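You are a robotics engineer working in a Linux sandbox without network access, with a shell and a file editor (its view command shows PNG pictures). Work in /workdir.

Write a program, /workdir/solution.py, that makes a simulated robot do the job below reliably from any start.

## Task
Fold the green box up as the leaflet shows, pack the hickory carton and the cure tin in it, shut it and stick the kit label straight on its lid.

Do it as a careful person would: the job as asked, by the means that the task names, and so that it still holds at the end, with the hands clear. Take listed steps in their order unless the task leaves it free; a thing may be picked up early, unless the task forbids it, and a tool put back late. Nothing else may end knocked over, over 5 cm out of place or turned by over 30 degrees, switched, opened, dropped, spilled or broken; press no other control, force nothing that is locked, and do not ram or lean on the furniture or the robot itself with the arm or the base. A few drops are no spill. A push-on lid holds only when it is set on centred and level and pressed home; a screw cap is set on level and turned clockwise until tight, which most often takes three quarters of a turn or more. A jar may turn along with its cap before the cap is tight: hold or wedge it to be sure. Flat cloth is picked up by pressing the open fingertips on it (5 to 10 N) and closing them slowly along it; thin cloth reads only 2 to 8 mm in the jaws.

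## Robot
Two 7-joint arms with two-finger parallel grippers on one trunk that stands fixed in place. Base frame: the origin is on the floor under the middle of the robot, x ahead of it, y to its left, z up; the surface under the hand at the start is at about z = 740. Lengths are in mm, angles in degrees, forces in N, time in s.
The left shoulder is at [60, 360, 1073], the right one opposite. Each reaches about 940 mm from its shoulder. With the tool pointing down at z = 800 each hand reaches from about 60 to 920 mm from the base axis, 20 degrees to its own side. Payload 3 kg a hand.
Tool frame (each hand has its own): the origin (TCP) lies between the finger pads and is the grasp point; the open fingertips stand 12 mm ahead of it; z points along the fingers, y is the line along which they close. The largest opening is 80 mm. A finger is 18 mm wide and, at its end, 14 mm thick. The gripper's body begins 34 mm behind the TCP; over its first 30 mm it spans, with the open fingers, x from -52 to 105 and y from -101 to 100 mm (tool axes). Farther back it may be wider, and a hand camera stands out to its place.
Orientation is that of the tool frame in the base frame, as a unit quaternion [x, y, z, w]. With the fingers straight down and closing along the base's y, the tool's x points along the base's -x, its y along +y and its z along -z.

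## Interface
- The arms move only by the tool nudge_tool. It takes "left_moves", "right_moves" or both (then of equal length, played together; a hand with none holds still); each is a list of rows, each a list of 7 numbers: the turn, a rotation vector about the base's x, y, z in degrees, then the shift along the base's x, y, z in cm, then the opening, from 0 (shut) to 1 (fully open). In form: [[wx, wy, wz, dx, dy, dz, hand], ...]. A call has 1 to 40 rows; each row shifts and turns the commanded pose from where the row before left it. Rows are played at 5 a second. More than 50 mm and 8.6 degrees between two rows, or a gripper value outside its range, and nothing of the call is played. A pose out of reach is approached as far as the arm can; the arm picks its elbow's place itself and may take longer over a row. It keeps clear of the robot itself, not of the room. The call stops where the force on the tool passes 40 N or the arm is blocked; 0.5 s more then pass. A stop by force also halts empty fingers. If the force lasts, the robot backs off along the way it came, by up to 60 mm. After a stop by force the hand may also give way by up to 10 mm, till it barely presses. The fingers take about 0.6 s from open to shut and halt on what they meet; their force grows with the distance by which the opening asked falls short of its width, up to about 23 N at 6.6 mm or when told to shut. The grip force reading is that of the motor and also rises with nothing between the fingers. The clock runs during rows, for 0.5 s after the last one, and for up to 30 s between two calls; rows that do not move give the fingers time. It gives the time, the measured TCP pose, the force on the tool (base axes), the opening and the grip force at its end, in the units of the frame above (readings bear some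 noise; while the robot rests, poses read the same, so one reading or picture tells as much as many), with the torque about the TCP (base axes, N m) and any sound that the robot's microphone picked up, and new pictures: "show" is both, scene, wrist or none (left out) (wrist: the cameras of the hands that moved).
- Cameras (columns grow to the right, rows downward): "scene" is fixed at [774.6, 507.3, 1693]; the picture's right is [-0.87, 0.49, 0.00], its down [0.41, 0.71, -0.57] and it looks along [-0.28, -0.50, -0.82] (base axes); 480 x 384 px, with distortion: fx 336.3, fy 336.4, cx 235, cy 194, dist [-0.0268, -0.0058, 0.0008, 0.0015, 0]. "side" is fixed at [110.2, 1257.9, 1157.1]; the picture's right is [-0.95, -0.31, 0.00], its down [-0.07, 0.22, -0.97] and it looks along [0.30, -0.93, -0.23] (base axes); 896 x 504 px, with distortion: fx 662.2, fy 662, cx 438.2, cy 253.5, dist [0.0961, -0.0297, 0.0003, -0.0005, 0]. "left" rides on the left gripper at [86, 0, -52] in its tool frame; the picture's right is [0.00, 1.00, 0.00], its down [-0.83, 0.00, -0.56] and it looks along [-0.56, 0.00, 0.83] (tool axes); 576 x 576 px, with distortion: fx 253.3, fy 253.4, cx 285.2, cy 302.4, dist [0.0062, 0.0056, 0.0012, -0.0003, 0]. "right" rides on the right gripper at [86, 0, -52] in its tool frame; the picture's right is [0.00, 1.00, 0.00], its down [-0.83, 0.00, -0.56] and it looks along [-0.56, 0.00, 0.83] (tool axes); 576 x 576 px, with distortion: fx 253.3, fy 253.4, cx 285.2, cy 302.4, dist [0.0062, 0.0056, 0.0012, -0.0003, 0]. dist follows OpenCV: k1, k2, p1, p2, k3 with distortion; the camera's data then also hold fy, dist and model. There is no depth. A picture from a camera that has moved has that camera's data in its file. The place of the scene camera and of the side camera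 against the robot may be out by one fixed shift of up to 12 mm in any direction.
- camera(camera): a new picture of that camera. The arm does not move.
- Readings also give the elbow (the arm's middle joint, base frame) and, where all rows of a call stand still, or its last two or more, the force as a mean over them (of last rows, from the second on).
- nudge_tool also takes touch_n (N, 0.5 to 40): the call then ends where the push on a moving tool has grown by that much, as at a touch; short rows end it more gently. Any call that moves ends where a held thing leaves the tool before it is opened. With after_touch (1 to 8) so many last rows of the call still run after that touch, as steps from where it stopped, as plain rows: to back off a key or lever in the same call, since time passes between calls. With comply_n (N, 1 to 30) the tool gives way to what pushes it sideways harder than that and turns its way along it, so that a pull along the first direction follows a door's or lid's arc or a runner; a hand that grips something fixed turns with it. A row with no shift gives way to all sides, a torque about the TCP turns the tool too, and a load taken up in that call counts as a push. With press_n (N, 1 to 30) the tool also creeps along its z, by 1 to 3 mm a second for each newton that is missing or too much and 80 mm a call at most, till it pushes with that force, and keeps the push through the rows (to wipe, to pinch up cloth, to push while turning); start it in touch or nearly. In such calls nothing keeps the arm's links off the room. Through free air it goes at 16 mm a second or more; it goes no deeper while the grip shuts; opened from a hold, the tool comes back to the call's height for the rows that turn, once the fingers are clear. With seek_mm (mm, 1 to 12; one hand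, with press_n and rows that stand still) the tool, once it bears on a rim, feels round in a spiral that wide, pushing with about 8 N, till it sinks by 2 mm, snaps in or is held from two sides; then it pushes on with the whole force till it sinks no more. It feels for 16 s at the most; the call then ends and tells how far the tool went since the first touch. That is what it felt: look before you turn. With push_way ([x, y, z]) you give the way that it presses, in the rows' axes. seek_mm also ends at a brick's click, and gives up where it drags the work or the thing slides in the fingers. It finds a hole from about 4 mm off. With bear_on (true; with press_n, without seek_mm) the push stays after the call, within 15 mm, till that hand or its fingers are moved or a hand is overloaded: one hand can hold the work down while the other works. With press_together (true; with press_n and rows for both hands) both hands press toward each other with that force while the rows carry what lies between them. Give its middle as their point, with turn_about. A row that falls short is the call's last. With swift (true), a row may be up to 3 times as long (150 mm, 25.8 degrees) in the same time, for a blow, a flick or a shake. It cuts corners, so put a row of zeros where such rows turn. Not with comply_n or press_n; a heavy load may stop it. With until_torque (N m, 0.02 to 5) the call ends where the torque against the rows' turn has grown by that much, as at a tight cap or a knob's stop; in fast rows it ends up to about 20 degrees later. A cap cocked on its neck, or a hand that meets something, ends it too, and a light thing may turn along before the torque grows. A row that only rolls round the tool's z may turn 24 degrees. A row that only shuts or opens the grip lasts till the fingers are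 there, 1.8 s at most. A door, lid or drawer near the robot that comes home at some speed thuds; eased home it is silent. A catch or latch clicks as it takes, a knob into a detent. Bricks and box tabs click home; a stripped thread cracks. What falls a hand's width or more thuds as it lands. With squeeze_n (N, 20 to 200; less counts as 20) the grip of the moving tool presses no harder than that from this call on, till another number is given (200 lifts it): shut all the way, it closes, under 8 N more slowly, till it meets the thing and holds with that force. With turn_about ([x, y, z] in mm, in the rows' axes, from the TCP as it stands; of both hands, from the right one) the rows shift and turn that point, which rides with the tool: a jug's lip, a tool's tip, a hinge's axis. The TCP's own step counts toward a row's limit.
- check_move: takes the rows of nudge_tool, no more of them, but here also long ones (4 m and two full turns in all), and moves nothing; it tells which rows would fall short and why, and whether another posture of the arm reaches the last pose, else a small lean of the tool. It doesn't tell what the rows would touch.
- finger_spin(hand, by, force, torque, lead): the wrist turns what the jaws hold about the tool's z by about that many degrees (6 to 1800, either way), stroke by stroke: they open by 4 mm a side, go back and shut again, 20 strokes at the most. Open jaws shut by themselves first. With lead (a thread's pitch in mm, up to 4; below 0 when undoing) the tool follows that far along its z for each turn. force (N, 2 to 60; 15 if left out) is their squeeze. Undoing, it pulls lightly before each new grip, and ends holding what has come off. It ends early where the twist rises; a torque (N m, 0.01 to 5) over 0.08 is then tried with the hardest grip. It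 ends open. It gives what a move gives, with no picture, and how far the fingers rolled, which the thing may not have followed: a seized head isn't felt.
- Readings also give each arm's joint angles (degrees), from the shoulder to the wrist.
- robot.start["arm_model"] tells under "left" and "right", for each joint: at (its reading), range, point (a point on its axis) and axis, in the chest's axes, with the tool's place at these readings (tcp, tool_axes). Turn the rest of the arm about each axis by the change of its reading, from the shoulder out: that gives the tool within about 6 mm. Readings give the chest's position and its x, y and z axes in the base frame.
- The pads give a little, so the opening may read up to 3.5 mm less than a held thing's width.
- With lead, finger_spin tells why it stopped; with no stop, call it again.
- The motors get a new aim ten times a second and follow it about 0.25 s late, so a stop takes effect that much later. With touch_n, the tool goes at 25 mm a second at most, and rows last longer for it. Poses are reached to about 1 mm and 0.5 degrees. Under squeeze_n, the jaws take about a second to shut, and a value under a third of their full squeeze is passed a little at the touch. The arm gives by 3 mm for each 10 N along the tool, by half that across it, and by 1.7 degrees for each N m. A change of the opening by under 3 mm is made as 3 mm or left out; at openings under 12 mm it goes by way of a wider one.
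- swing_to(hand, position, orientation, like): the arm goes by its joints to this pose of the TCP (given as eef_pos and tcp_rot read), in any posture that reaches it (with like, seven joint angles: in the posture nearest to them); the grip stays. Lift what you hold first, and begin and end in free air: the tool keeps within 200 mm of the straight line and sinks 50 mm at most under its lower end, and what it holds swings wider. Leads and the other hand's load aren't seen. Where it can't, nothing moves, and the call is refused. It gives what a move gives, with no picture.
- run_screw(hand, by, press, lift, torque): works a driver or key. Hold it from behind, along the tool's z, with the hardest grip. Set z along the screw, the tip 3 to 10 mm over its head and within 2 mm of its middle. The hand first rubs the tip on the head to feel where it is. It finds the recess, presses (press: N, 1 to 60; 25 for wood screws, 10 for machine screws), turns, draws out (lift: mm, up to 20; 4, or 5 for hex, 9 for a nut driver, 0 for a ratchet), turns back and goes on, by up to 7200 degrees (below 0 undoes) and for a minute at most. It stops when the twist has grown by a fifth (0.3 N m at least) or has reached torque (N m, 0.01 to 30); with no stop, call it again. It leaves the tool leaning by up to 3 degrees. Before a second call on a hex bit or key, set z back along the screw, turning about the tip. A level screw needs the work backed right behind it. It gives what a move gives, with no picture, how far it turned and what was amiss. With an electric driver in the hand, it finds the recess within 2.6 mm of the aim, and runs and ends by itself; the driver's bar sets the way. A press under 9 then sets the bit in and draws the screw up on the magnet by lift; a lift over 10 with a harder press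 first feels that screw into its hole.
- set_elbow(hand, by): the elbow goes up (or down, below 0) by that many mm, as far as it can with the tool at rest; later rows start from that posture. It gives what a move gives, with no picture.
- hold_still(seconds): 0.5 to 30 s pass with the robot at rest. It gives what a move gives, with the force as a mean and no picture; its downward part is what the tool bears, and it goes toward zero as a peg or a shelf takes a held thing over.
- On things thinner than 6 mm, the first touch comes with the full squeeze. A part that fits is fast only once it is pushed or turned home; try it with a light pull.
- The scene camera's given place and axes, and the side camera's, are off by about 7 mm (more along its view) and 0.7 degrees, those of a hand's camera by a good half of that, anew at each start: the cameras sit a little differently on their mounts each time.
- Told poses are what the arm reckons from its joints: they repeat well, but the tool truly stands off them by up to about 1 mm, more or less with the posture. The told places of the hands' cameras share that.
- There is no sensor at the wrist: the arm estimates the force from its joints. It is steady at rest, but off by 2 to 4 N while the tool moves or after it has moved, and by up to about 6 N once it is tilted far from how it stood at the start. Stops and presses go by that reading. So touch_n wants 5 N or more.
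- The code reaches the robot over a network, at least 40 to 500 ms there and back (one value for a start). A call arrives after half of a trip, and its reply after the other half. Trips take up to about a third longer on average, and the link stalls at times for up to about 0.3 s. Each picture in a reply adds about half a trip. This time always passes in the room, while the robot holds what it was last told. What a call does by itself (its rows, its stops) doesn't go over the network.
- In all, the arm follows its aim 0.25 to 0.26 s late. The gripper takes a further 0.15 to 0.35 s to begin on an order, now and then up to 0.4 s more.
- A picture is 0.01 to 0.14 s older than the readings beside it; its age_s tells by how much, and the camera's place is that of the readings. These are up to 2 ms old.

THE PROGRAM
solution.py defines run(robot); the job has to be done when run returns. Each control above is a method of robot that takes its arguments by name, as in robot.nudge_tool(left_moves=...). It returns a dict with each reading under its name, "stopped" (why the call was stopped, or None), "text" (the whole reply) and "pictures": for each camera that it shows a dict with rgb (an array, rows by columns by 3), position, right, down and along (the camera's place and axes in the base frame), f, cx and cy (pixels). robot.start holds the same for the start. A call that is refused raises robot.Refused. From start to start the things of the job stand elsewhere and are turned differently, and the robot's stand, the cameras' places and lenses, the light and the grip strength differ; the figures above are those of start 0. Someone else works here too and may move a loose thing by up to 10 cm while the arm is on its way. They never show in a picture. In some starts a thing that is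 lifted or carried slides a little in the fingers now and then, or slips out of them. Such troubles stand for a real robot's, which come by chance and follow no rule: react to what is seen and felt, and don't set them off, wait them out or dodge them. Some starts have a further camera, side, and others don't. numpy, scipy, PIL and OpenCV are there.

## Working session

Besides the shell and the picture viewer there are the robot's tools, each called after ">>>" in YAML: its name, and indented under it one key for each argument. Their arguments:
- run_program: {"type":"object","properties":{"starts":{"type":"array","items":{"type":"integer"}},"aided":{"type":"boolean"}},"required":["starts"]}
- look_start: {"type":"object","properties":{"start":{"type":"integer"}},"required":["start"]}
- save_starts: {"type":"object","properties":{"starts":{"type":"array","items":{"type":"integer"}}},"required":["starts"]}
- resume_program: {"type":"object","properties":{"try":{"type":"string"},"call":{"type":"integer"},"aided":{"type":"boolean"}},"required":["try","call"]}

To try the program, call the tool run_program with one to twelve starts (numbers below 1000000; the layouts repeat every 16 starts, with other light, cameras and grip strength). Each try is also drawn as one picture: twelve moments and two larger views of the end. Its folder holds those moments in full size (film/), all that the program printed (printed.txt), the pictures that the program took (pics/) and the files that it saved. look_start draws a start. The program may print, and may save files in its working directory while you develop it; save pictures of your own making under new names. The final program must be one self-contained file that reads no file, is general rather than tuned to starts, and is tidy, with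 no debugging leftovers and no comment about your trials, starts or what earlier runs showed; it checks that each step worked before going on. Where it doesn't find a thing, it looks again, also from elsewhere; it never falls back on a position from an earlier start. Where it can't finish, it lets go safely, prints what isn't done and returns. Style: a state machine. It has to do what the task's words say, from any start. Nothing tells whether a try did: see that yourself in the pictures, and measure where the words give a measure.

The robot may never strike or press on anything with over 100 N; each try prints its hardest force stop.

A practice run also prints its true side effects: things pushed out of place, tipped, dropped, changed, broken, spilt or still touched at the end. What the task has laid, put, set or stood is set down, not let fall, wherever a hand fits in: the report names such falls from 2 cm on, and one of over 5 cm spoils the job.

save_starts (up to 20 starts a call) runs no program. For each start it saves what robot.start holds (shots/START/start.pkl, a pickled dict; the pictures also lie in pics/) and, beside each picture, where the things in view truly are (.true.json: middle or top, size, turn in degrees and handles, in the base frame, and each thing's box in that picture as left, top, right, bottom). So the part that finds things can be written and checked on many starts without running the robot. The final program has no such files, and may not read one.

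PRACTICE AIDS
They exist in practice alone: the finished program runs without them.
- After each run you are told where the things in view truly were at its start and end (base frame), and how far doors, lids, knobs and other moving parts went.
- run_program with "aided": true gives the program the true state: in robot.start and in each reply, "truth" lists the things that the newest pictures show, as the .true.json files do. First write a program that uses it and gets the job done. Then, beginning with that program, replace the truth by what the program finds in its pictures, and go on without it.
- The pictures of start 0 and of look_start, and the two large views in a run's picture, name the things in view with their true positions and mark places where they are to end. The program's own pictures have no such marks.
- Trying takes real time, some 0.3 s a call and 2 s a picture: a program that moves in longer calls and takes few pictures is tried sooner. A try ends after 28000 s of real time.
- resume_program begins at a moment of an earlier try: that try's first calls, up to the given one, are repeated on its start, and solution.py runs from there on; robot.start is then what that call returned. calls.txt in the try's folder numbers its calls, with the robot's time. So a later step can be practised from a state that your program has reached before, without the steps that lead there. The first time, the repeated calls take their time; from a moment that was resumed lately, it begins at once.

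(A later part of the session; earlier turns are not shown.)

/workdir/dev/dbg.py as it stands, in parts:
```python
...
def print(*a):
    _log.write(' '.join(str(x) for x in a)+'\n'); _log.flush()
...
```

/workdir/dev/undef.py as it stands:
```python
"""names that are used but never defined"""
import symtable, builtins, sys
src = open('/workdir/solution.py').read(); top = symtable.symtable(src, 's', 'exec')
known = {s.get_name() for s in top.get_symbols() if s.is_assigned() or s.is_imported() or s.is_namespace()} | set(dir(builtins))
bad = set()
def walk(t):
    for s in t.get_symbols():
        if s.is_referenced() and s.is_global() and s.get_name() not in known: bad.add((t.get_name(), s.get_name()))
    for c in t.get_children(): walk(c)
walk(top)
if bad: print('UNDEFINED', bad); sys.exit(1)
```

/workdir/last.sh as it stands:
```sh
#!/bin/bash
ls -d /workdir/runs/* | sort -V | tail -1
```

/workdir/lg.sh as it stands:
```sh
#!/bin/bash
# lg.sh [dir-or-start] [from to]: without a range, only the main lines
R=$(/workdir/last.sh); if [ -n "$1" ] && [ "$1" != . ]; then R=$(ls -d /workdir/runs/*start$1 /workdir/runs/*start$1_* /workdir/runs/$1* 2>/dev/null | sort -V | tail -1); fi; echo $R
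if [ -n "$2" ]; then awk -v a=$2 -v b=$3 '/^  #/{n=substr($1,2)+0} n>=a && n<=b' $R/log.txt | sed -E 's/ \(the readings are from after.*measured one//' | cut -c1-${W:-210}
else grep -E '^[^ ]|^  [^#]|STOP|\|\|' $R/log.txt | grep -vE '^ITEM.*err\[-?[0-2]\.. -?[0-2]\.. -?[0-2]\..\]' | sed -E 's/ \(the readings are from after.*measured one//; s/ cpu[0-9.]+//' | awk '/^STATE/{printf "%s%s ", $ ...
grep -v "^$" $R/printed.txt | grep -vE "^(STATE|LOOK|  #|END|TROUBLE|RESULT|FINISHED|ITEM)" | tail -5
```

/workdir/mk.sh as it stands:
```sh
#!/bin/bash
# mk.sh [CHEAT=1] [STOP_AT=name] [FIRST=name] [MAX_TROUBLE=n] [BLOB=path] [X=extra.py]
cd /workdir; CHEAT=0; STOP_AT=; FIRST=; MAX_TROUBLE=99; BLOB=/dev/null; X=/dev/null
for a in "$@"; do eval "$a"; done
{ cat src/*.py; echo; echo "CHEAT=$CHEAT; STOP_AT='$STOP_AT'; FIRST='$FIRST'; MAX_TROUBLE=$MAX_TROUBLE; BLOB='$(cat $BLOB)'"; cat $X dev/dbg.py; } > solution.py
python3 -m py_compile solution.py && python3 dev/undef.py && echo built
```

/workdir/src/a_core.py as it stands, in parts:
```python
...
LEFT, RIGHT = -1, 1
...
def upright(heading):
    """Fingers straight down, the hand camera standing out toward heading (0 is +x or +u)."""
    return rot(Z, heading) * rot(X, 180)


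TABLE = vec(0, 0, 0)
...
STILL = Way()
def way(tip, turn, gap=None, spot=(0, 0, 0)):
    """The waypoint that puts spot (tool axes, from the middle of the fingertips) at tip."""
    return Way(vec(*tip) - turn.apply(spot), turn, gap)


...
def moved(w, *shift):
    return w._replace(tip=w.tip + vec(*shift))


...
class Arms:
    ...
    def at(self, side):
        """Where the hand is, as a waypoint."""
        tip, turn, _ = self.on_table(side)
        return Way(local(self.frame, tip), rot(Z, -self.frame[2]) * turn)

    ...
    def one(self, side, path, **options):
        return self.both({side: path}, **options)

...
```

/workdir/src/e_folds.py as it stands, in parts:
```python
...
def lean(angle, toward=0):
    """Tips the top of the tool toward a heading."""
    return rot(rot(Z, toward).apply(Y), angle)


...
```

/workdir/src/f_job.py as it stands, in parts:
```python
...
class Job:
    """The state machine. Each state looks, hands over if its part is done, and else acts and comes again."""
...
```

```bash
cd /workdir; ls runs/110_start128 | grep -v -E '^(look|state|item)'; cat runs/110_start128/printed.txt | tail; grep -h 'prise_front_wall:10\(5\|6\|7\)' runs/110_start1{30,33,40}/log.txt runs/107*/log.txt | sed -E 's/ J\[[^]]*\]\[[^]]*\]//' | cut -c1-150 | head -90
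```

```text
calls.txt
film
film.png
log.txt
pics
printed.txt
solution.py
  #44 prise_front_wall:1061 t=116 | r[11.6 -44.6 8.8] F[-0 0 0] g0.0 ##  box[-0 -0] y0
  #45 prise_front_wall:1062 t=117 | r[11.8 -44.6 3.5] F[-1 0 -1] g0.0 ##  box[-0 -0] y0
  #46 prise_front_wall:1063 t=119 | r[11.9 -44.6 3.3] F[2 -1 7] g0.0 ##  box[-0 -0] y0
  #47 prise_front_wall:1065 t=121 | r[2.6 -152.9 9.8] F[-1 2 -2] g0.0 ##  box[-0 -0] y0
  #51 prise_front_wall:1069 t=126 | r[2.0 -154.4 0.3] F[-0 0 0] g0.0 ##  box[1 -0] y0
  #52 prise_front_wall:1072 t=128 | r[1.7 -140.5 0.4] F[-0 -4 2] g0.0 ##  box[1 1] y0
  #53 prise_front_wall:1072 t=129 | r[1.4 -138.6 0.4] F[-0 -4 2] g0.0 ##  box[1 1] y0
  #54 prise_front_wall:1072 t=130 | r[1.5 -136.6 0.4] F[-0 -5 1] g0.0 ##  box[1 1] y0
  #55 prise_front_wall:1072 t=131 | r[1.6 -136.1 0.4] F[0 -8 1] g0.0 ##  box[1 2] y0
  #56 prise_front_wall:1079 t=136 | r[2.0 -117.8 42.5] F[2 -9 -2] g0.0 ## F=40 box[2 4] y1
  #36 prise_front_wall:1061 t=97 | r[12.3 -44.9 8.6] F[-0 -2 2] g0.0 ##  box[-0 1] y0
  #37 prise_front_wall:1062 t=98 | r[11.7 -45.5 4.2] F[1 0 2] g0.0 ##  box[-0 1] y0
  #38 prise_front_wall:1063 t=99 | r[11.8 -44.8 3.2] F[1 -1 5] g0.0 ##  box[-0 1] y0
  #39 prise_front_wall:1065 t=101 | r[2.4 -153.8 10.6] F[1 -0 0] g0.0 ##  box[-0 1] y0
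  #43 prise_front_wall:1069 t=107 | r[1.7 -153.8 0.5] F[0 -2 3] g0.0 ##  box[-0 1] y0
  #44 prise_front_wall:1072 t=108 | r[1.8 -141.9 0.2] F[2 -9 5] g0.0 ##  box[-0 2] y0
  #45 prise_front_wall:1079 t=113 | r[2.7 -121.2 44.2] F[1 -2 -2] g0.0 ##  box[1 4] y0
  #47 prise_front_wall:1069 t=116 | r[1.1 -150.5 0.3] F[1 -2 3] g0.0 ##  box[1 4] y0
  #48 prise_front_wall:1072 t=117 | r[1.4 -138.4 0.4] F[3 -5 5] g0.0 ##  box[1 4] y0
  #49 prise_front_wall:1072 t=118 | r[0.5 -135.1 0.1] F[1 -7 4] g0.0 ##  box[1 4] y0
  #50 prise_front_wall:1072 t=119 | r[0.4 -133.8 0.4] F[2 -11 4] g0.0 ##  box[1 4] y0
  #51 prise_front_wall:1079 t=124 | r[1.5 -116.4 43.1] F[0 -9 -0] g0.0 ## F=40 box[2 5] y1
  #60 prise_front_wall:1061 t=150 | r[11.4 -45.3 8.6] F[2 -0 1] g0.0 ## F=36 box[0 1] y-0
  #61 prise_front_wall:1062 t=151 | r[12.2 -44.7 3.3] F[1 -0 2] g0.0 ## F=36 box[0 1] y-0
  #62 prise_front_wall:1063 t=152 | r[12.2 -44.7 3.3] F[2 -1 5] g0.0 ## F=36 box[0 1] y-0
  #63 prise_front_wall:1065 t=154 | r[2.1 -154.0 65.4] F[2 0 2] g0.0 ## F=36 box[0 1] y-0
  #67 prise_front_wall:1069 t=162 | r[2.3 -138.5 39.7] F[1 -3 1] g0.0 ## F=36 box[0 1] y-0
  #68 prise_front_wall:1072 t=163 | r[1.4 -128.0 31.8] F[-1 -5 3] g0.0 ## F=35 box[1 3] y-0
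  #69 prise_front_wall:1072 t=164 | r[0.8 -125.5 29.2] F[-0 -6 5] g0.0 ## F=35 box[1 3] y-0
  #70 prise_front_wall:1072 t=166 | r[0.5 -123.3 27.7] F[-1 -10 6] g0.0 ## F=34 box[1 4] y-0
  #71 prise_front_wall:1072 t=167 | r[0.2 -122.7 27.3] F[-1 -11 6] g0.0 ## F=34 box[1 4] y-0
  #72 prise_front_wall:1079 t=168 | r[0.3 -114.3 37.3] F[-4 -7 1] g0.0 ## F=48 box[1 4] y-0
  #50 prise_front_wall:1061 t=140 | r[11.8 -44.6 7.4] F[-1 -2 1] g0.0 ##  box[-1 -1] y0
  #51 prise_front_wall:1062 t=141 | r[12.2 -46.1 3.7] F[-0 -0 1] g0.0 ##  box[-1 -1] y0
  #52 prise_front_wall:1063 t=142 | r[11.8 -45.4 2.6] F[1 -2 7] g0.0 ##  box[-1 -1] y0
  #53 prise_front_wall:1065 t=144 | r[2.3 -153.4 9.8] F[-2 -0 1] g0.0 ##  box[-1 -1] y0
  #57 prise_front_wall:1069 t=150 | r[2.2 -153.5 -0.3] F[-1 -1 3] g0.0 ##  box[-1 0] y0
  #58 prise_front_wall:1072 t=152 | r[1.6 -139.8 -0.3] F[-2 -3 3] g0.0 ##  box[0 1] y0
  #59 prise_front_wall:1072 t=153 | r[1.6 -136.5 -0.3] F[-4 -6 2] g0.0 ##  box[0 1] y0
  #60 prise_front_wall:1072 t=154 | r[1.3 -134.2 -0.2] F[-1 -9 3] g0.0 ##  box[0 2] y0
  #61 prise_front_wall:1079 t=159 | r[2.2 -117.4 42.3] F[0 -11 1] g0.0 ## F=40 box[0 3] y1
  #78 prise_front_wall:1061 t=194 | r[11.3 -44.2 9.1] F[-1 0 -0] g0.0 ## F=38 box[-1 -1] y-0
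  #79 prise_front_wall:1062 t=194 | r[12.9 -44.8 3.2] F[-1 -1 0] g0.0 ## F=38 box[-1 -1] y-0
  #80 prise_front_wall:1063 t=196 | r[12.7 -44.6 2.7] F[0 -1 5] g0.0 ## F=38 box[-1 -1] y-0
  #81 prise_front_wall:1065 t=198 | r[2.8 -154.6 63.0] F[-1 -2 -0] g0.0 ## F=38 box[-1 -1] y-0
  #85 prise_front_wall:1069 t=204 | r[2.1 -139.2 38.9] F[-2 -2 1] g0.0 ## F=38 box[1 0] y-0
  #86 prise_front_wall:1072 t=206 | r[1.8 -127.9 30.1] F[-2 -2 1] g0.0 ## F=38 box[1 0] y-0
  #87 prise_front_wall:1072 t=207 | r[2.1 -124.4 28.5] F[-3 -6 2] g0.0 ## F=38 box[1 2] y1
  #88 prise_front_wall:1072 t=208 | r[1.2 -122.8 27.1] F[-2 -8 4] g0.0 ## F=38 box[1 2] y1
  #89 prise_front_wall:1072 t=209 | r[1.4 -122.2 26.7] F[-2 -9 5] g0.0 ## F=38 box[1 2] y1
  #90 prise_front_wall:1079 t=211 | r[1.1 -113.4 36.5] F[-4 -3 -0] g0.0 ## F=52 box[1 2] y1
  #92 prise_front_wall:1069 t=215 | r[1.8 -129.2 38.6] F[-1 -1 1] g0.0 ## F=38 box[1 2] y1
  #93 prise_front_wall:1072 t=216 | r[0.4 -120.8 31.5] F[-1 -8 6] g0.0 ## F=40 box[1 2] y1
  #94 prise_front_wall:1079 t=218 | r[0.4 -114.0 38.1] F[-4 -7 4] g0.0 ## F=49 box[1 2] y1
  #45 prise_front_wall:1053 t=100 | r[1.8 -152.2 0.1] F[-0 2 2] g0.0 ##  box[1 0] y-0
  #46 prise_front_wall:1056 t=102 | r[1.9 -141.3 0.1] F[1 -2 4] g0.0 ##  box[1 1] y-0
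  #47 prise_front_wall:1056 t=103 | r[1.3 -138.1 0.1] F[2 -1 2] g0.0 ##  box[1 1] y-0
  #48 prise_front_wall:1056 t=104 | r[1.5 -135.9 0.0] F[2 -3 3] g0.0 ##  box[2 2] y-0
  #49 prise_front_wall:1056 t=105 | r[1.6 -134.5 0.0] F[1 -7 2] g0.0 ##  box[2 3] y-0
  #50 prise_front_wall:1062 t=109 | r[2.0 -116.8 43.2] F[1 -6 1] g0.0 ## F=41 box[2 4] y1
  #53 prise_front_wall:1053 t=142 | r[2.3 -152.1 -0.1] F[1 1 3] g0.0 ##  box[0 1] y1
  #54 prise_front_wall:1056 t=144 | r[1.9 -140.6 -0.2] F[2 -4 3] g0.0 ##  box[0 1] y1
  #55 prise_front_wall:1056 t=145 | r[2.2 -138.4 -0.2] F[2 -4 3] g0.0 ##  box[0 1] y1
  #56 prise_front_wall:1056 t=147 | r[1.7 -136.7 -0.4] F[2 -5 3] g0.0 ##  box[0 1] y1
  #57 prise_front_wall:1056 t=148 | r[1.7 -136.5 -0.4] F[0 -7 3] g0.0 ##  box[0 1] y1
  #58 prise_front_wall:1062 t=153 | r[1.7 -116.1 43.8] F[0 -2 -1] g0.0 ##  box[1 2] y1
  #59 prise_front_wall:1066 t=155 | r[2.1 -151.7 7.4] F[0 1 2] g0.0 ##  box[1 2] y1
  #60 prise_front_wall:1053 t=156 | r[1.3 -143.8 0.2] F[2 -2 1] g0.0 ##  box[1 2] y1
  #61 prise_front_wall:1056 t=158 | r[1.7 -134.3 0.1] F[2 -9 1] g0.0 ##  box[1 2] y1
  #62 prise_front_wall:1062 t=163 | r[1.3 -116.3 43.5] F[1 -9 -1] g0.0 ## F=41 box[1 3] y1
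  #45 prise_front_wall:1053 t=128 | r[2.2 -151.9 0.1] F[-1 -1 0] g0.0 ##  box[0 0] y0
  #46 prise_front_wall:1056 t=130 | r[2.0 -141.0 0.2] F[-1 -5 2] g0.0 ##  box[0 0] y0
  #47 prise_front_wall:1056 t=131 | r[2.3 -137.2 0.2] F[-1 -3 2] g0.0 ##  box[1 1] y0
  #48 prise_front_wall:1056 t=132 | r[2.0 -135.7 0.1] F[-1 -6 1] g0.0 ##  box[1 1] y0
  #49 prise_front_wall:1056 t=134 | r[1.9 -134.1 0.1] F[-1 -7 1] g0.0 ##  box[1 3] y0
  #50 prise_front_wall:1056 t=135 | r[1.9 -133.9 0.1] F[-1 -10 2] g0.0 ##  box[1 3] y0
  #51 prise_front_wall:1062 t=140 | r[2.5 -116.2 42.8] F[1 -9 0] g0.0 ## F=41 box[1 4] y1
```

```bash
cd /workdir; cat dev/x_check.py; cat > dev/x_spike.py <<'E'
def spike(self):
    """try"""
    a = self.arms; a.frame = TABLE; rng = np.random.default_rng(1)
    a.one(RIGHT, [way((490, -100, 100), upright(180), 0), way((490, -100, 15), upright(180))], step=45)
    for tilt in (0, 2.5):
        bad = 0
        for k in range(24):
            turn = lean(tilt, rng.uniform(0, 360)) * upright(rng.uniform(150, 210)); x = rng.uniform(470, 500); z = rng.uniform(-0.5, 0.6) + tilt * 0.25
            try:
                a.one(RIGHT, [way((x, -150, 12), turn, 0)], step=45)
                a.one(RIGHT, [way((x, -150, z), turn, 0), STILL], step=5)
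                a.one(RIGHT, [way((x, -20, z), turn, 0)], step=11, loaded=True)
                a.one(RIGHT, [way((x, -20, 12), turn, 0)], step=11)
            except Trouble as t:
                bad += 1; a.one(RIGHT, [moved(a.at(RIGHT), 0, 0, 15)])
        print('TILT', tilt, 'bad', bad)
Job.spike = spike
Job.survey = spike
E
./mk.sh X=dev/x_spike.py
```

```text
def main(b):
    b.c = A(485,50,740); b.B = rot(Z,-90); b.op['right'] = 0
    R = rot(X,45)*OUT(1); U = 19; RP = lean(32,130)*frame(-Z, rot(Z,130).apply(X))
    Q = lambda v, z, u=U: E((u,v,z), RP, (9,0,0), 0)
    b.go(left=[T((-160,80,170), RP, 0), Q(45,110), Q(40,78)], step=30, tag='near')
    b.go(left=[Q(40,62)], step=3, touch_n=6, tag='touch'); bear(b, 'left', 10); watch(b)
    b.go(right=[(None,None,0.25)]*3, tag='open'); watch(b)
    for v, z in ((-30,84), (-36,82), (-45,82), (-60,82), (-75,82)):
        b.go(right=[T((U,v,z), R, 0.25)], step=3, tag='out'); watch(b)
    b.go(right=[T((U,-110,90), R, 0.25), T((250,-60,200), OUT(1))], step=20, tag='out3'); watch(b)
    for v in (2, -36):
        b.go(left=[Q(v+38,85), Q(v,85), Q(v,74)], step=15)
        b.go(left=[Q(v,58)], step=3, touch_n=6, tag='touch'); watch(b)
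    b.go(left=[Q(-36,100), aim((-250,10,140), (0,0,80), -Z)], step=30, tag='off'); watch(b)
    b.go(left=[aim((0,0,280), (0,0,0), -X)], step=30, tag='top'); watch(b)
built
```

>>> run_program:
  starts: [12]

```text
start 12: the program ran to its end; ended at 355 s after 194 calls; force stops 14, the hardest at 40 N; side effects: none; picture: runs/111_start12/film.png
truly, at the start (base frame, mm): green box middle [722.0, 80.0, 742.0], turned 70.0 degrees; hickory carton middle [671.0, 468.0, 750.0], turned 157.0 degrees; green box inside top [719.0, 82.0, 743.0], turned 70.0 degrees; cure tin middle [503.0, 339.0, 750.0], turned 119.0 degrees; kit label middle [699.0, -276.0, 815.0], turned -54.0 degrees; label feeder middle [720.0, -261.0, 777.0], turned -54.0 degrees; green box tuck flap middle [450.0, 179.0, 742.0], turned to 0.0 degrees (shut 90.0, open 0.0); green box left inner wall middle [650.0, -119.0, 742.0], turned to -0.0 degrees (shut 90.0, open 0.0); green box right lid wing middle [578.0, 262.0, 742.0], turned to -0.0 degrees (shut 90.0, open 0.0); green box left wall top middle [662.0, -86.0, 742.0], turned to -0.0 degrees (shut 90.0, open 0.0); green box left outer wall middle [674.0, -52.0, 742.0], turned to 0.0 degrees (shut 90.0, open 0.0); green box left front ear middle [768.0, -80.0, 742.0], turned to -0.0 degrees (shut 90.0, open 0.0); green box lid middle [538.0, 147.0, 742.0], turned to -0.0 degrees (shut 90.0, open 0.0); green box left back ear middle [584.0, -13.0, 742.0], turned to -0.0 degrees (shut 90.0, open 0.0); green box right back ear middle [677.0, 240.0, 742.0], turned to -0.0 degrees (shut 90.0, open 0.0); green box back wall middle [629.0, 114.0, 742.0], turned to -0.0 degrees (shut 90.0, open 0.0)
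truly, at the end (base frame, mm): green box middle [722.0, 80.0, 742.0], turned 70.0 degrees; hickory carton middle [671.0, 468.0, 750.0], turned 157.0 degrees; green box inside top [719.0, 82.0, 743.0], turned 70.0 degrees; cure tin middle [503.0, 339.0, 750.0], turned 119.0 degrees; kit label middle [699.0, -276.0, 815.0], turned -54.0 degrees; green box left lid wing middle [495.0, 34.0, 742.0], turned to -0.0 degrees (shut 90.0, open 0.0); green box left back ear middle [584.0, -13.0, 742.0], turned to -0.0 degrees (shut 90.0, open 0.0); green box tuck flap middle [450.0, 179.0, 742.0], turned to 0.0 degrees (shut 90.0, open 0.0); green box lid middle [538.0, 147.0, 742.0], turned to -0.0 degrees (shut 90.0, open 0.0); green box left wall top middle [662.0, -86.0, 742.0], turned to -0.0 degrees (shut 90.0, open 0.0); green box right lid wing middle [578.0, 262.0, 742.0], turned to -0.0 degrees (shut 90.0, open 0.0); green box left outer wall middle [674.0, -52.0, 742.0], turned to 0.0 degrees (shut 90.0, open 0.0); green box left inner wall middle [650.0, -119.0, 742.0], turned to -0.0 degrees (shut 90.0, open 0.0); green box back wall middle [629.0, 114.0, 742.0], turned to -0.0 degrees (shut 90.0, open 0.0); green box left front ear middle [768.0, -80.0, 742.0], turned to -0.0 degrees (shut 90.0, open 0.0); green box right back ear middle [677.0, 240.0, 742.0], turned to -0.0 degrees (shut 90.0, open 0.0)
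truly, parts that move: green box tuck flap turns from 90 (shut) to 0 (open) degrees: 0 at the start, 0 to 0 on the way, 0 at the end; green box left inner wall turns from 90 (shut) to 0 (open) degrees: -0 at the start, -0 to -0 on the way, -0 at the end; green box right lid wing turns from 90 (shut) to 0 (open) degrees: -0 at the start, -0 to -0 on the way, -0 at the end; green box left wall top turns from 90 (shut) to 0 (open) degrees: -0 at the start, -0 to -0 on the way, -0 at the end; green box left outer wall turns from 90 (shut) to 0 (open) degrees: 0 at the start, 0 to 0 on the way, 0 at the end; green box left front ear turns from 90 (shut) to 0 (open) degrees: -0 at the start, -0 to -0 on the way, -0 at the end; green box lid turns from 90 (shut) to 0 (open) degrees: -0 at the start, -0 to -0 on the way, -0 at the end; green box left back ear turns from 90 (shut) to 0 (open) degrees: -0 at the start, -0 to -0 on the way, -0 at the end
```

```bash
cd /workdir; grep -E 'STOP|TILT' runs/111_start12/log.txt | sed -E 's/ \(the readings.*//; s/ J\[[^]]*\]\[[^]]*\]//' | cut -c1-170
```

```text
  #4 spike:1876 t=8 | r[474.4 -66.4 0.4] F[-1 -2 2] g10.0 STOP: stopped in row 10 (right hand): the force on the tool passed its limit at 40 N
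  #8 spike:1876 t=14 | r[494.5 -79.9 0.2] F[-1 -1 0] g0.0 STOP: stopped in row 8 (right hand): the force on the tool passed its limit at 40 N
  #16 spike:1876 t=28 | r[479.1 -129.3 0.4] F[-1 -2 1] g0.0 STOP: stopped in row 4 (right hand): the force on the tool passed its limit at 40 N
  #20 spike:1876 t=35 | r[476.5 -24.8 0.3] F[-0 -1 1] g0.0 STOP: stopped in row 12 (right hand): the force on the tool passed its limit at 40 N
  #28 spike:1876 t=50 | r[486.9 -63.5 0.4] F[-0 -2 -0] g0.0 STOP: stopped in row 10 (right hand): the force on the tool passed its limit at 40 N
  #32 spike:1876 t=56 | r[485.8 -137.5 0.2] F[-2 -1 2] g0.0 STOP: stopped in row 3 (right hand): the force on the tool passed its limit at 40 N
  #40 spike:1876 t=69 | r[482.4 -43.5 0.2] F[-0 -2 1] g0.0 STOP: stopped in row 12 (right hand): the force on the tool passed its limit at 40 N
  #44 spike:1876 t=75 | r[487.6 -123.5 0.3] F[-1 -1 0] g0.0 STOP: stopped in row 4 (right hand): the force on the tool passed its limit at 40 N
  #56 spike:1876 t=97 | r[475.6 -85.2 0.6] F[-1 -1 -0] g0.0 STOP: stopped in row 8 (right hand): the force on the tool passed its limit at 40 N
  #60 spike:1876 t=102 | r[497.6 -109.2 0.4] F[-1 0 1] g0.0 STOP: stopped in row 6 (right hand): the force on the tool passed its limit at 40 N
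  #71 spike:1875 t=122 | r[475.4 -150.8 0.3] F[-1 -2 0] g0.0 STOP: stopped in row 4 (right hand): the force on the tool passed its limit at 40 N
  #75 spike:1876 t=128 | r[487.4 -100.7 0.7] F[-2 -2 -0] g0.0 STOP: stopped in row 6 (right hand): the force on the tool passed its limit at 40 N
TILT 0 bad 12
  #123 spike:1876 t=220 | r[491.8 -86.4 0.8] F[-2 -2 1] g0.0 STOP: stopped in row 8 (right hand): the force on the tool passed its limit at 40 N
  #179 spike:1876 t=325 | r[500.0 -75.6 0.8] F[-1 -0 0] g6.8 STOP: stopped in row 9 (right hand): the force on the tool passed its limit at 40 N
TILT 2.5 bad 2
```

```bash
cd /workdir; python3 - <<'E'
s=open('dev/x_spike.py').read()
s=s.replace("for tilt in (0, 2.5):","for tilt in (2.5, 5):").replace("range(24)","range(40)")
s=s.replace("turn = lean(tilt, rng.uniform(0, 360)) * upright(rng.uniform(150, 210));","turn = upright(rng.uniform(150, 210)) * lean(tilt, 45+90*(k%4));").replace("tilt * 0.25","tilt * 0.28")
open('dev/x_spike.py','w').write(s)
E
./mk.sh X=dev/x_spike.py
```

```text
built
```

>>> run_program:
  starts: [12]

```text
start 12: the program ran to its end; ended at 613 s after 324 calls; force stops 1, the hardest at 40 N; side effects: none; picture: runs/112_start12/film.png
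truly, at the start (base frame, mm): green box middle [722.0, 80.0, 742.0], turned 70.0 degrees; hickory carton middle [671.0, 468.0, 750.0], turned 157.0 degrees; green box inside top [719.0, 82.0, 743.0], turned 70.0 degrees; cure tin middle [503.0, 339.0, 750.0], turned 119.0 degrees; kit label middle [699.0, -276.0, 815.0], turned -54.0 degrees; label feeder middle [720.0, -261.0, 777.0], turned -54.0 degrees; green box tuck flap middle [450.0, 179.0, 742.0], turned to 0.0 degrees (shut 90.0, open 0.0); green box left inner wall middle [650.0, -119.0, 742.0], turned to -0.0 degrees (shut 90.0, open 0.0); green box right lid wing middle [578.0, 262.0, 742.0], turned to -0.0 degrees (shut 90.0, open 0.0); green box left wall top middle [662.0, -86.0, 742.0], turned to -0.0 degrees (shut 90.0, open 0.0); green box left outer wall middle [674.0, -52.0, 742.0], turned to 0.0 degrees (shut 90.0, open 0.0); green box left front ear middle [768.0, -80.0, 742.0], turned to -0.0 degrees (shut 90.0, open 0.0); green box lid middle [538.0, 147.0, 742.0], turned to -0.0 degrees (shut 90.0, open 0.0); green box left back ear middle [584.0, -13.0, 742.0], turned to -0.0 degrees (shut 90.0, open 0.0); green box right back ear middle [677.0, 240.0, 742.0], turned to -0.0 degrees (shut 90.0, open 0.0); green box back wall middle [629.0, 114.0, 742.0], turned to -0.0 degrees (shut 90.0, open 0.0)
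truly, at the end (base frame, mm): green box middle [722.0, 80.0, 742.0], turned 70.0 degrees; hickory carton middle [671.0, 468.0, 750.0], turned 157.0 degrees; green box inside top [719.0, 82.0, 743.0], turned 70.0 degrees; cure tin middle [503.0, 339.0, 750.0], turned 119.0 degrees; kit label middle [699.0, -276.0, 815.0], turned -54.0 degrees; green box left lid wing middle [495.0, 34.0, 742.0], turned to -0.0 degrees (shut 90.0, open 0.0); green box left back ear middle [584.0, -13.0, 742.0], turned to -0.0 degrees (shut 90.0, open 0.0); green box tuck flap middle [450.0, 179.0, 742.0], turned to 0.0 degrees (shut 90.0, open 0.0); green box lid middle [538.0, 147.0, 742.0], turned to -0.0 degrees (shut 90.0, open 0.0); green box left wall top middle [662.0, -86.0, 742.0], turned to -0.0 degrees (shut 90.0, open 0.0); green box left outer wall middle [674.0, -52.0, 742.0], turned to 0.0 degrees (shut 90.0, open 0.0); green box right lid wing middle [578.0, 262.0, 742.0], turned to -0.0 degrees (shut 90.0, open 0.0); green box back wall middle [629.0, 114.0, 742.0], turned to -0.0 degrees (shut 90.0, open 0.0); green box left inner wall middle [650.0, -119.0, 742.0], turned to -0.0 degrees (shut 90.0, open 0.0); green box left front ear middle [768.0, -80.0, 742.0], turned to -0.0 degrees (shut 90.0, open 0.0); green box right back ear middle [677.0, 240.0, 742.0], turned to -0.0 degrees (shut 90.0, open 0.0)
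truly, parts that move: green box tuck flap turns from 90 (shut) to 0 (open) degrees: 0 at the start, 0 to 0 on the way, 0 at the end; green box left inner wall turns from 90 (shut) to 0 (open) degrees: -0 at the start, -0 to -0 on the way, -0 at the end; green box right lid wing turns from 90 (shut) to 0 (open) degrees: -0 at the start, -0 to -0 on the way, -0 at the end; green box left wall top turns from 90 (shut) to 0 (open) degrees: -0 at the start, -0 to -0 on the way, -0 at the end; green box left outer wall turns from 90 (shut) to 0 (open) degrees: 0 at the start, 0 to 0 on the way, 0 at the end; green box left front ear turns from 90 (shut) to 0 (open) degrees: -0 at the start, -0 to -0 on the way, -0 at the end; green box lid turns from 90 (shut) to 0 (open) degrees: -0 at the start, -0 to -0 on the way, -0 at the end; green box left back ear turns from 90 (shut) to 0 (open) degrees: -0 at the start, -0 to -0 on the way, -0 at the end
```

```bash
cd /workdir; grep -E 'STOP|TILT' runs/112_start12/log.txt | sed -E 's/ \(the readings.*//; s/ J\[[^]]*\]\[[^]]*\]//' | cut -c1-170; grep -E 'spike:1876' runs/112_start12/log.txt | sed -n '1,10p;41,50p' | sed -E 's/ J\[[^]]*\]\[[^]]*\]//' | cut -c1-100; W=200 ./lg.sh 133 51 57
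```

```text
TILT 2.5 bad 0
  #200 spike:1876 t=382 | r[485.8 -113.1 1.7] F[-2 -1 -0] g4.1 STOP: stopped in row 5 (right hand): the force on the tool passed its limit at 40 N
TILT 5 bad 1
  #4 spike:1876 t=8 | r[498.8 -19.0 0.9] F[-4 -2 9] g0.0
  #8 spike:1876 t=15 | r[479.2 -20.0 0.7] F[-1 -1 0] g0.0
  #12 spike:1876 t=23 | r[481.7 -18.9 0.8] F[-2 -2 3] g0.0
  #16 spike:1876 t=31 | r[493.2 -20.9 0.9] F[-1 -1 -0] g0.0
  #20 spike:1876 t=39 | r[493.3 -20.3 0.8] F[-2 -5 5] g0.0
  #24 spike:1876 t=48 | r[473.9 -21.9 1.0] F[-1 -1 0] g0.0
  #28 spike:1876 t=57 | r[477.7 -21.7 1.4] F[0 -0 0] g0.0
  #32 spike:1876 t=64 | r[484.1 -20.1 1.0] F[-2 -2 3] g0.0
  #36 spike:1876 t=72 | r[492.3 -21.3 0.8] F[-1 -3 2] g0.0
  #40 spike:1876 t=80 | r[474.9 -20.2 1.2] F[-2 -2 -1] g0.0
  #164 spike:1876 t=318 | r[495.4 -20.8 1.4] F[-2 -2 -1] g0.0
  #168 spike:1876 t=325 | r[483.0 -19.7 1.5] F[-1 -1 0] g0.0
  #172 spike:1876 t=333 | r[474.9 -19.1 1.7] F[-3 -2 5] g0.0
  #176 spike:1876 t=341 | r[479.3 -21.1 1.6] F[-0 -1 0] g0.0
  #180 spike:1876 t=348 | r[492.7 -20.3 1.6] F[-1 -2 1] g0.0
  #184 spike:1876 t=355 | r[488.5 -21.1 1.6] F[-1 -2 -1] g0.0
  #188 spike:1876 t=362 | r[484.2 -20.2 1.5] F[-2 -2 2] g0.0
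  #192 spike:1876 t=369 | r[476.1 -19.1 1.6] F[-1 -1 1] g0.0
  #196 spike:1876 t=376 | r[494.2 -20.1 1.3] F[-2 -6 4] g0.0
  #200 spike:1876 t=382 | r[485.8 -113.1 1.7] F[-2 -1 -0] g4.1 STOP: stopped in row 5 (right hand): 
/workdir/runs/110_start133
  #51 prise_front_wall:1079 t=124 | r[1.5 -116.4 43.1] F[0 -9 -0] g0.0 ## F=40 box[2 5] y1
  #52 prise_front_wall:1082 t=126 | r[0.1 -80.4 62.3] F[11 -12 28] g0.0 ## F=76 box[1 5] y0
  #53 fold_front_wall:1101 t=127 | r[2.2 -80.5 61.1] F[1 -0 1] g0.0 STOP: stopped in row 3 (left hand): the force on the tool passed its limit at 40 N ## F=36 box[6 13] y4
TROUBLE raise_front stopped in row 3 (left hand): the force on the tool passed its limit at 40 N
raise_front: stopped in row 3 (left hand): the force on the tool passed its limit at 40 N
  #54 let_go:1445 t=132 | r[354.8 111.7 291.6] F[-1 -2 0] g24.1 ## F=36 box[460 110] y-85
  #55 swing_to (array([50, 10, 8, 126, 0, 50, 50]), array([25, -1, 35, 126, -12, 48, 50]))
  #56 let_go:1445 t=137 | l[514.7 154.8 290.2] F[1 -0 -1] g79.5 ## F=36 box[460 110] y-85
  #57 swing_to (array([16, 10, 8, 98, 0, 50, 27]), array([-11, 21, 34, 98, 5, 100, 26]))
STATE raise_front #57 t=138
```

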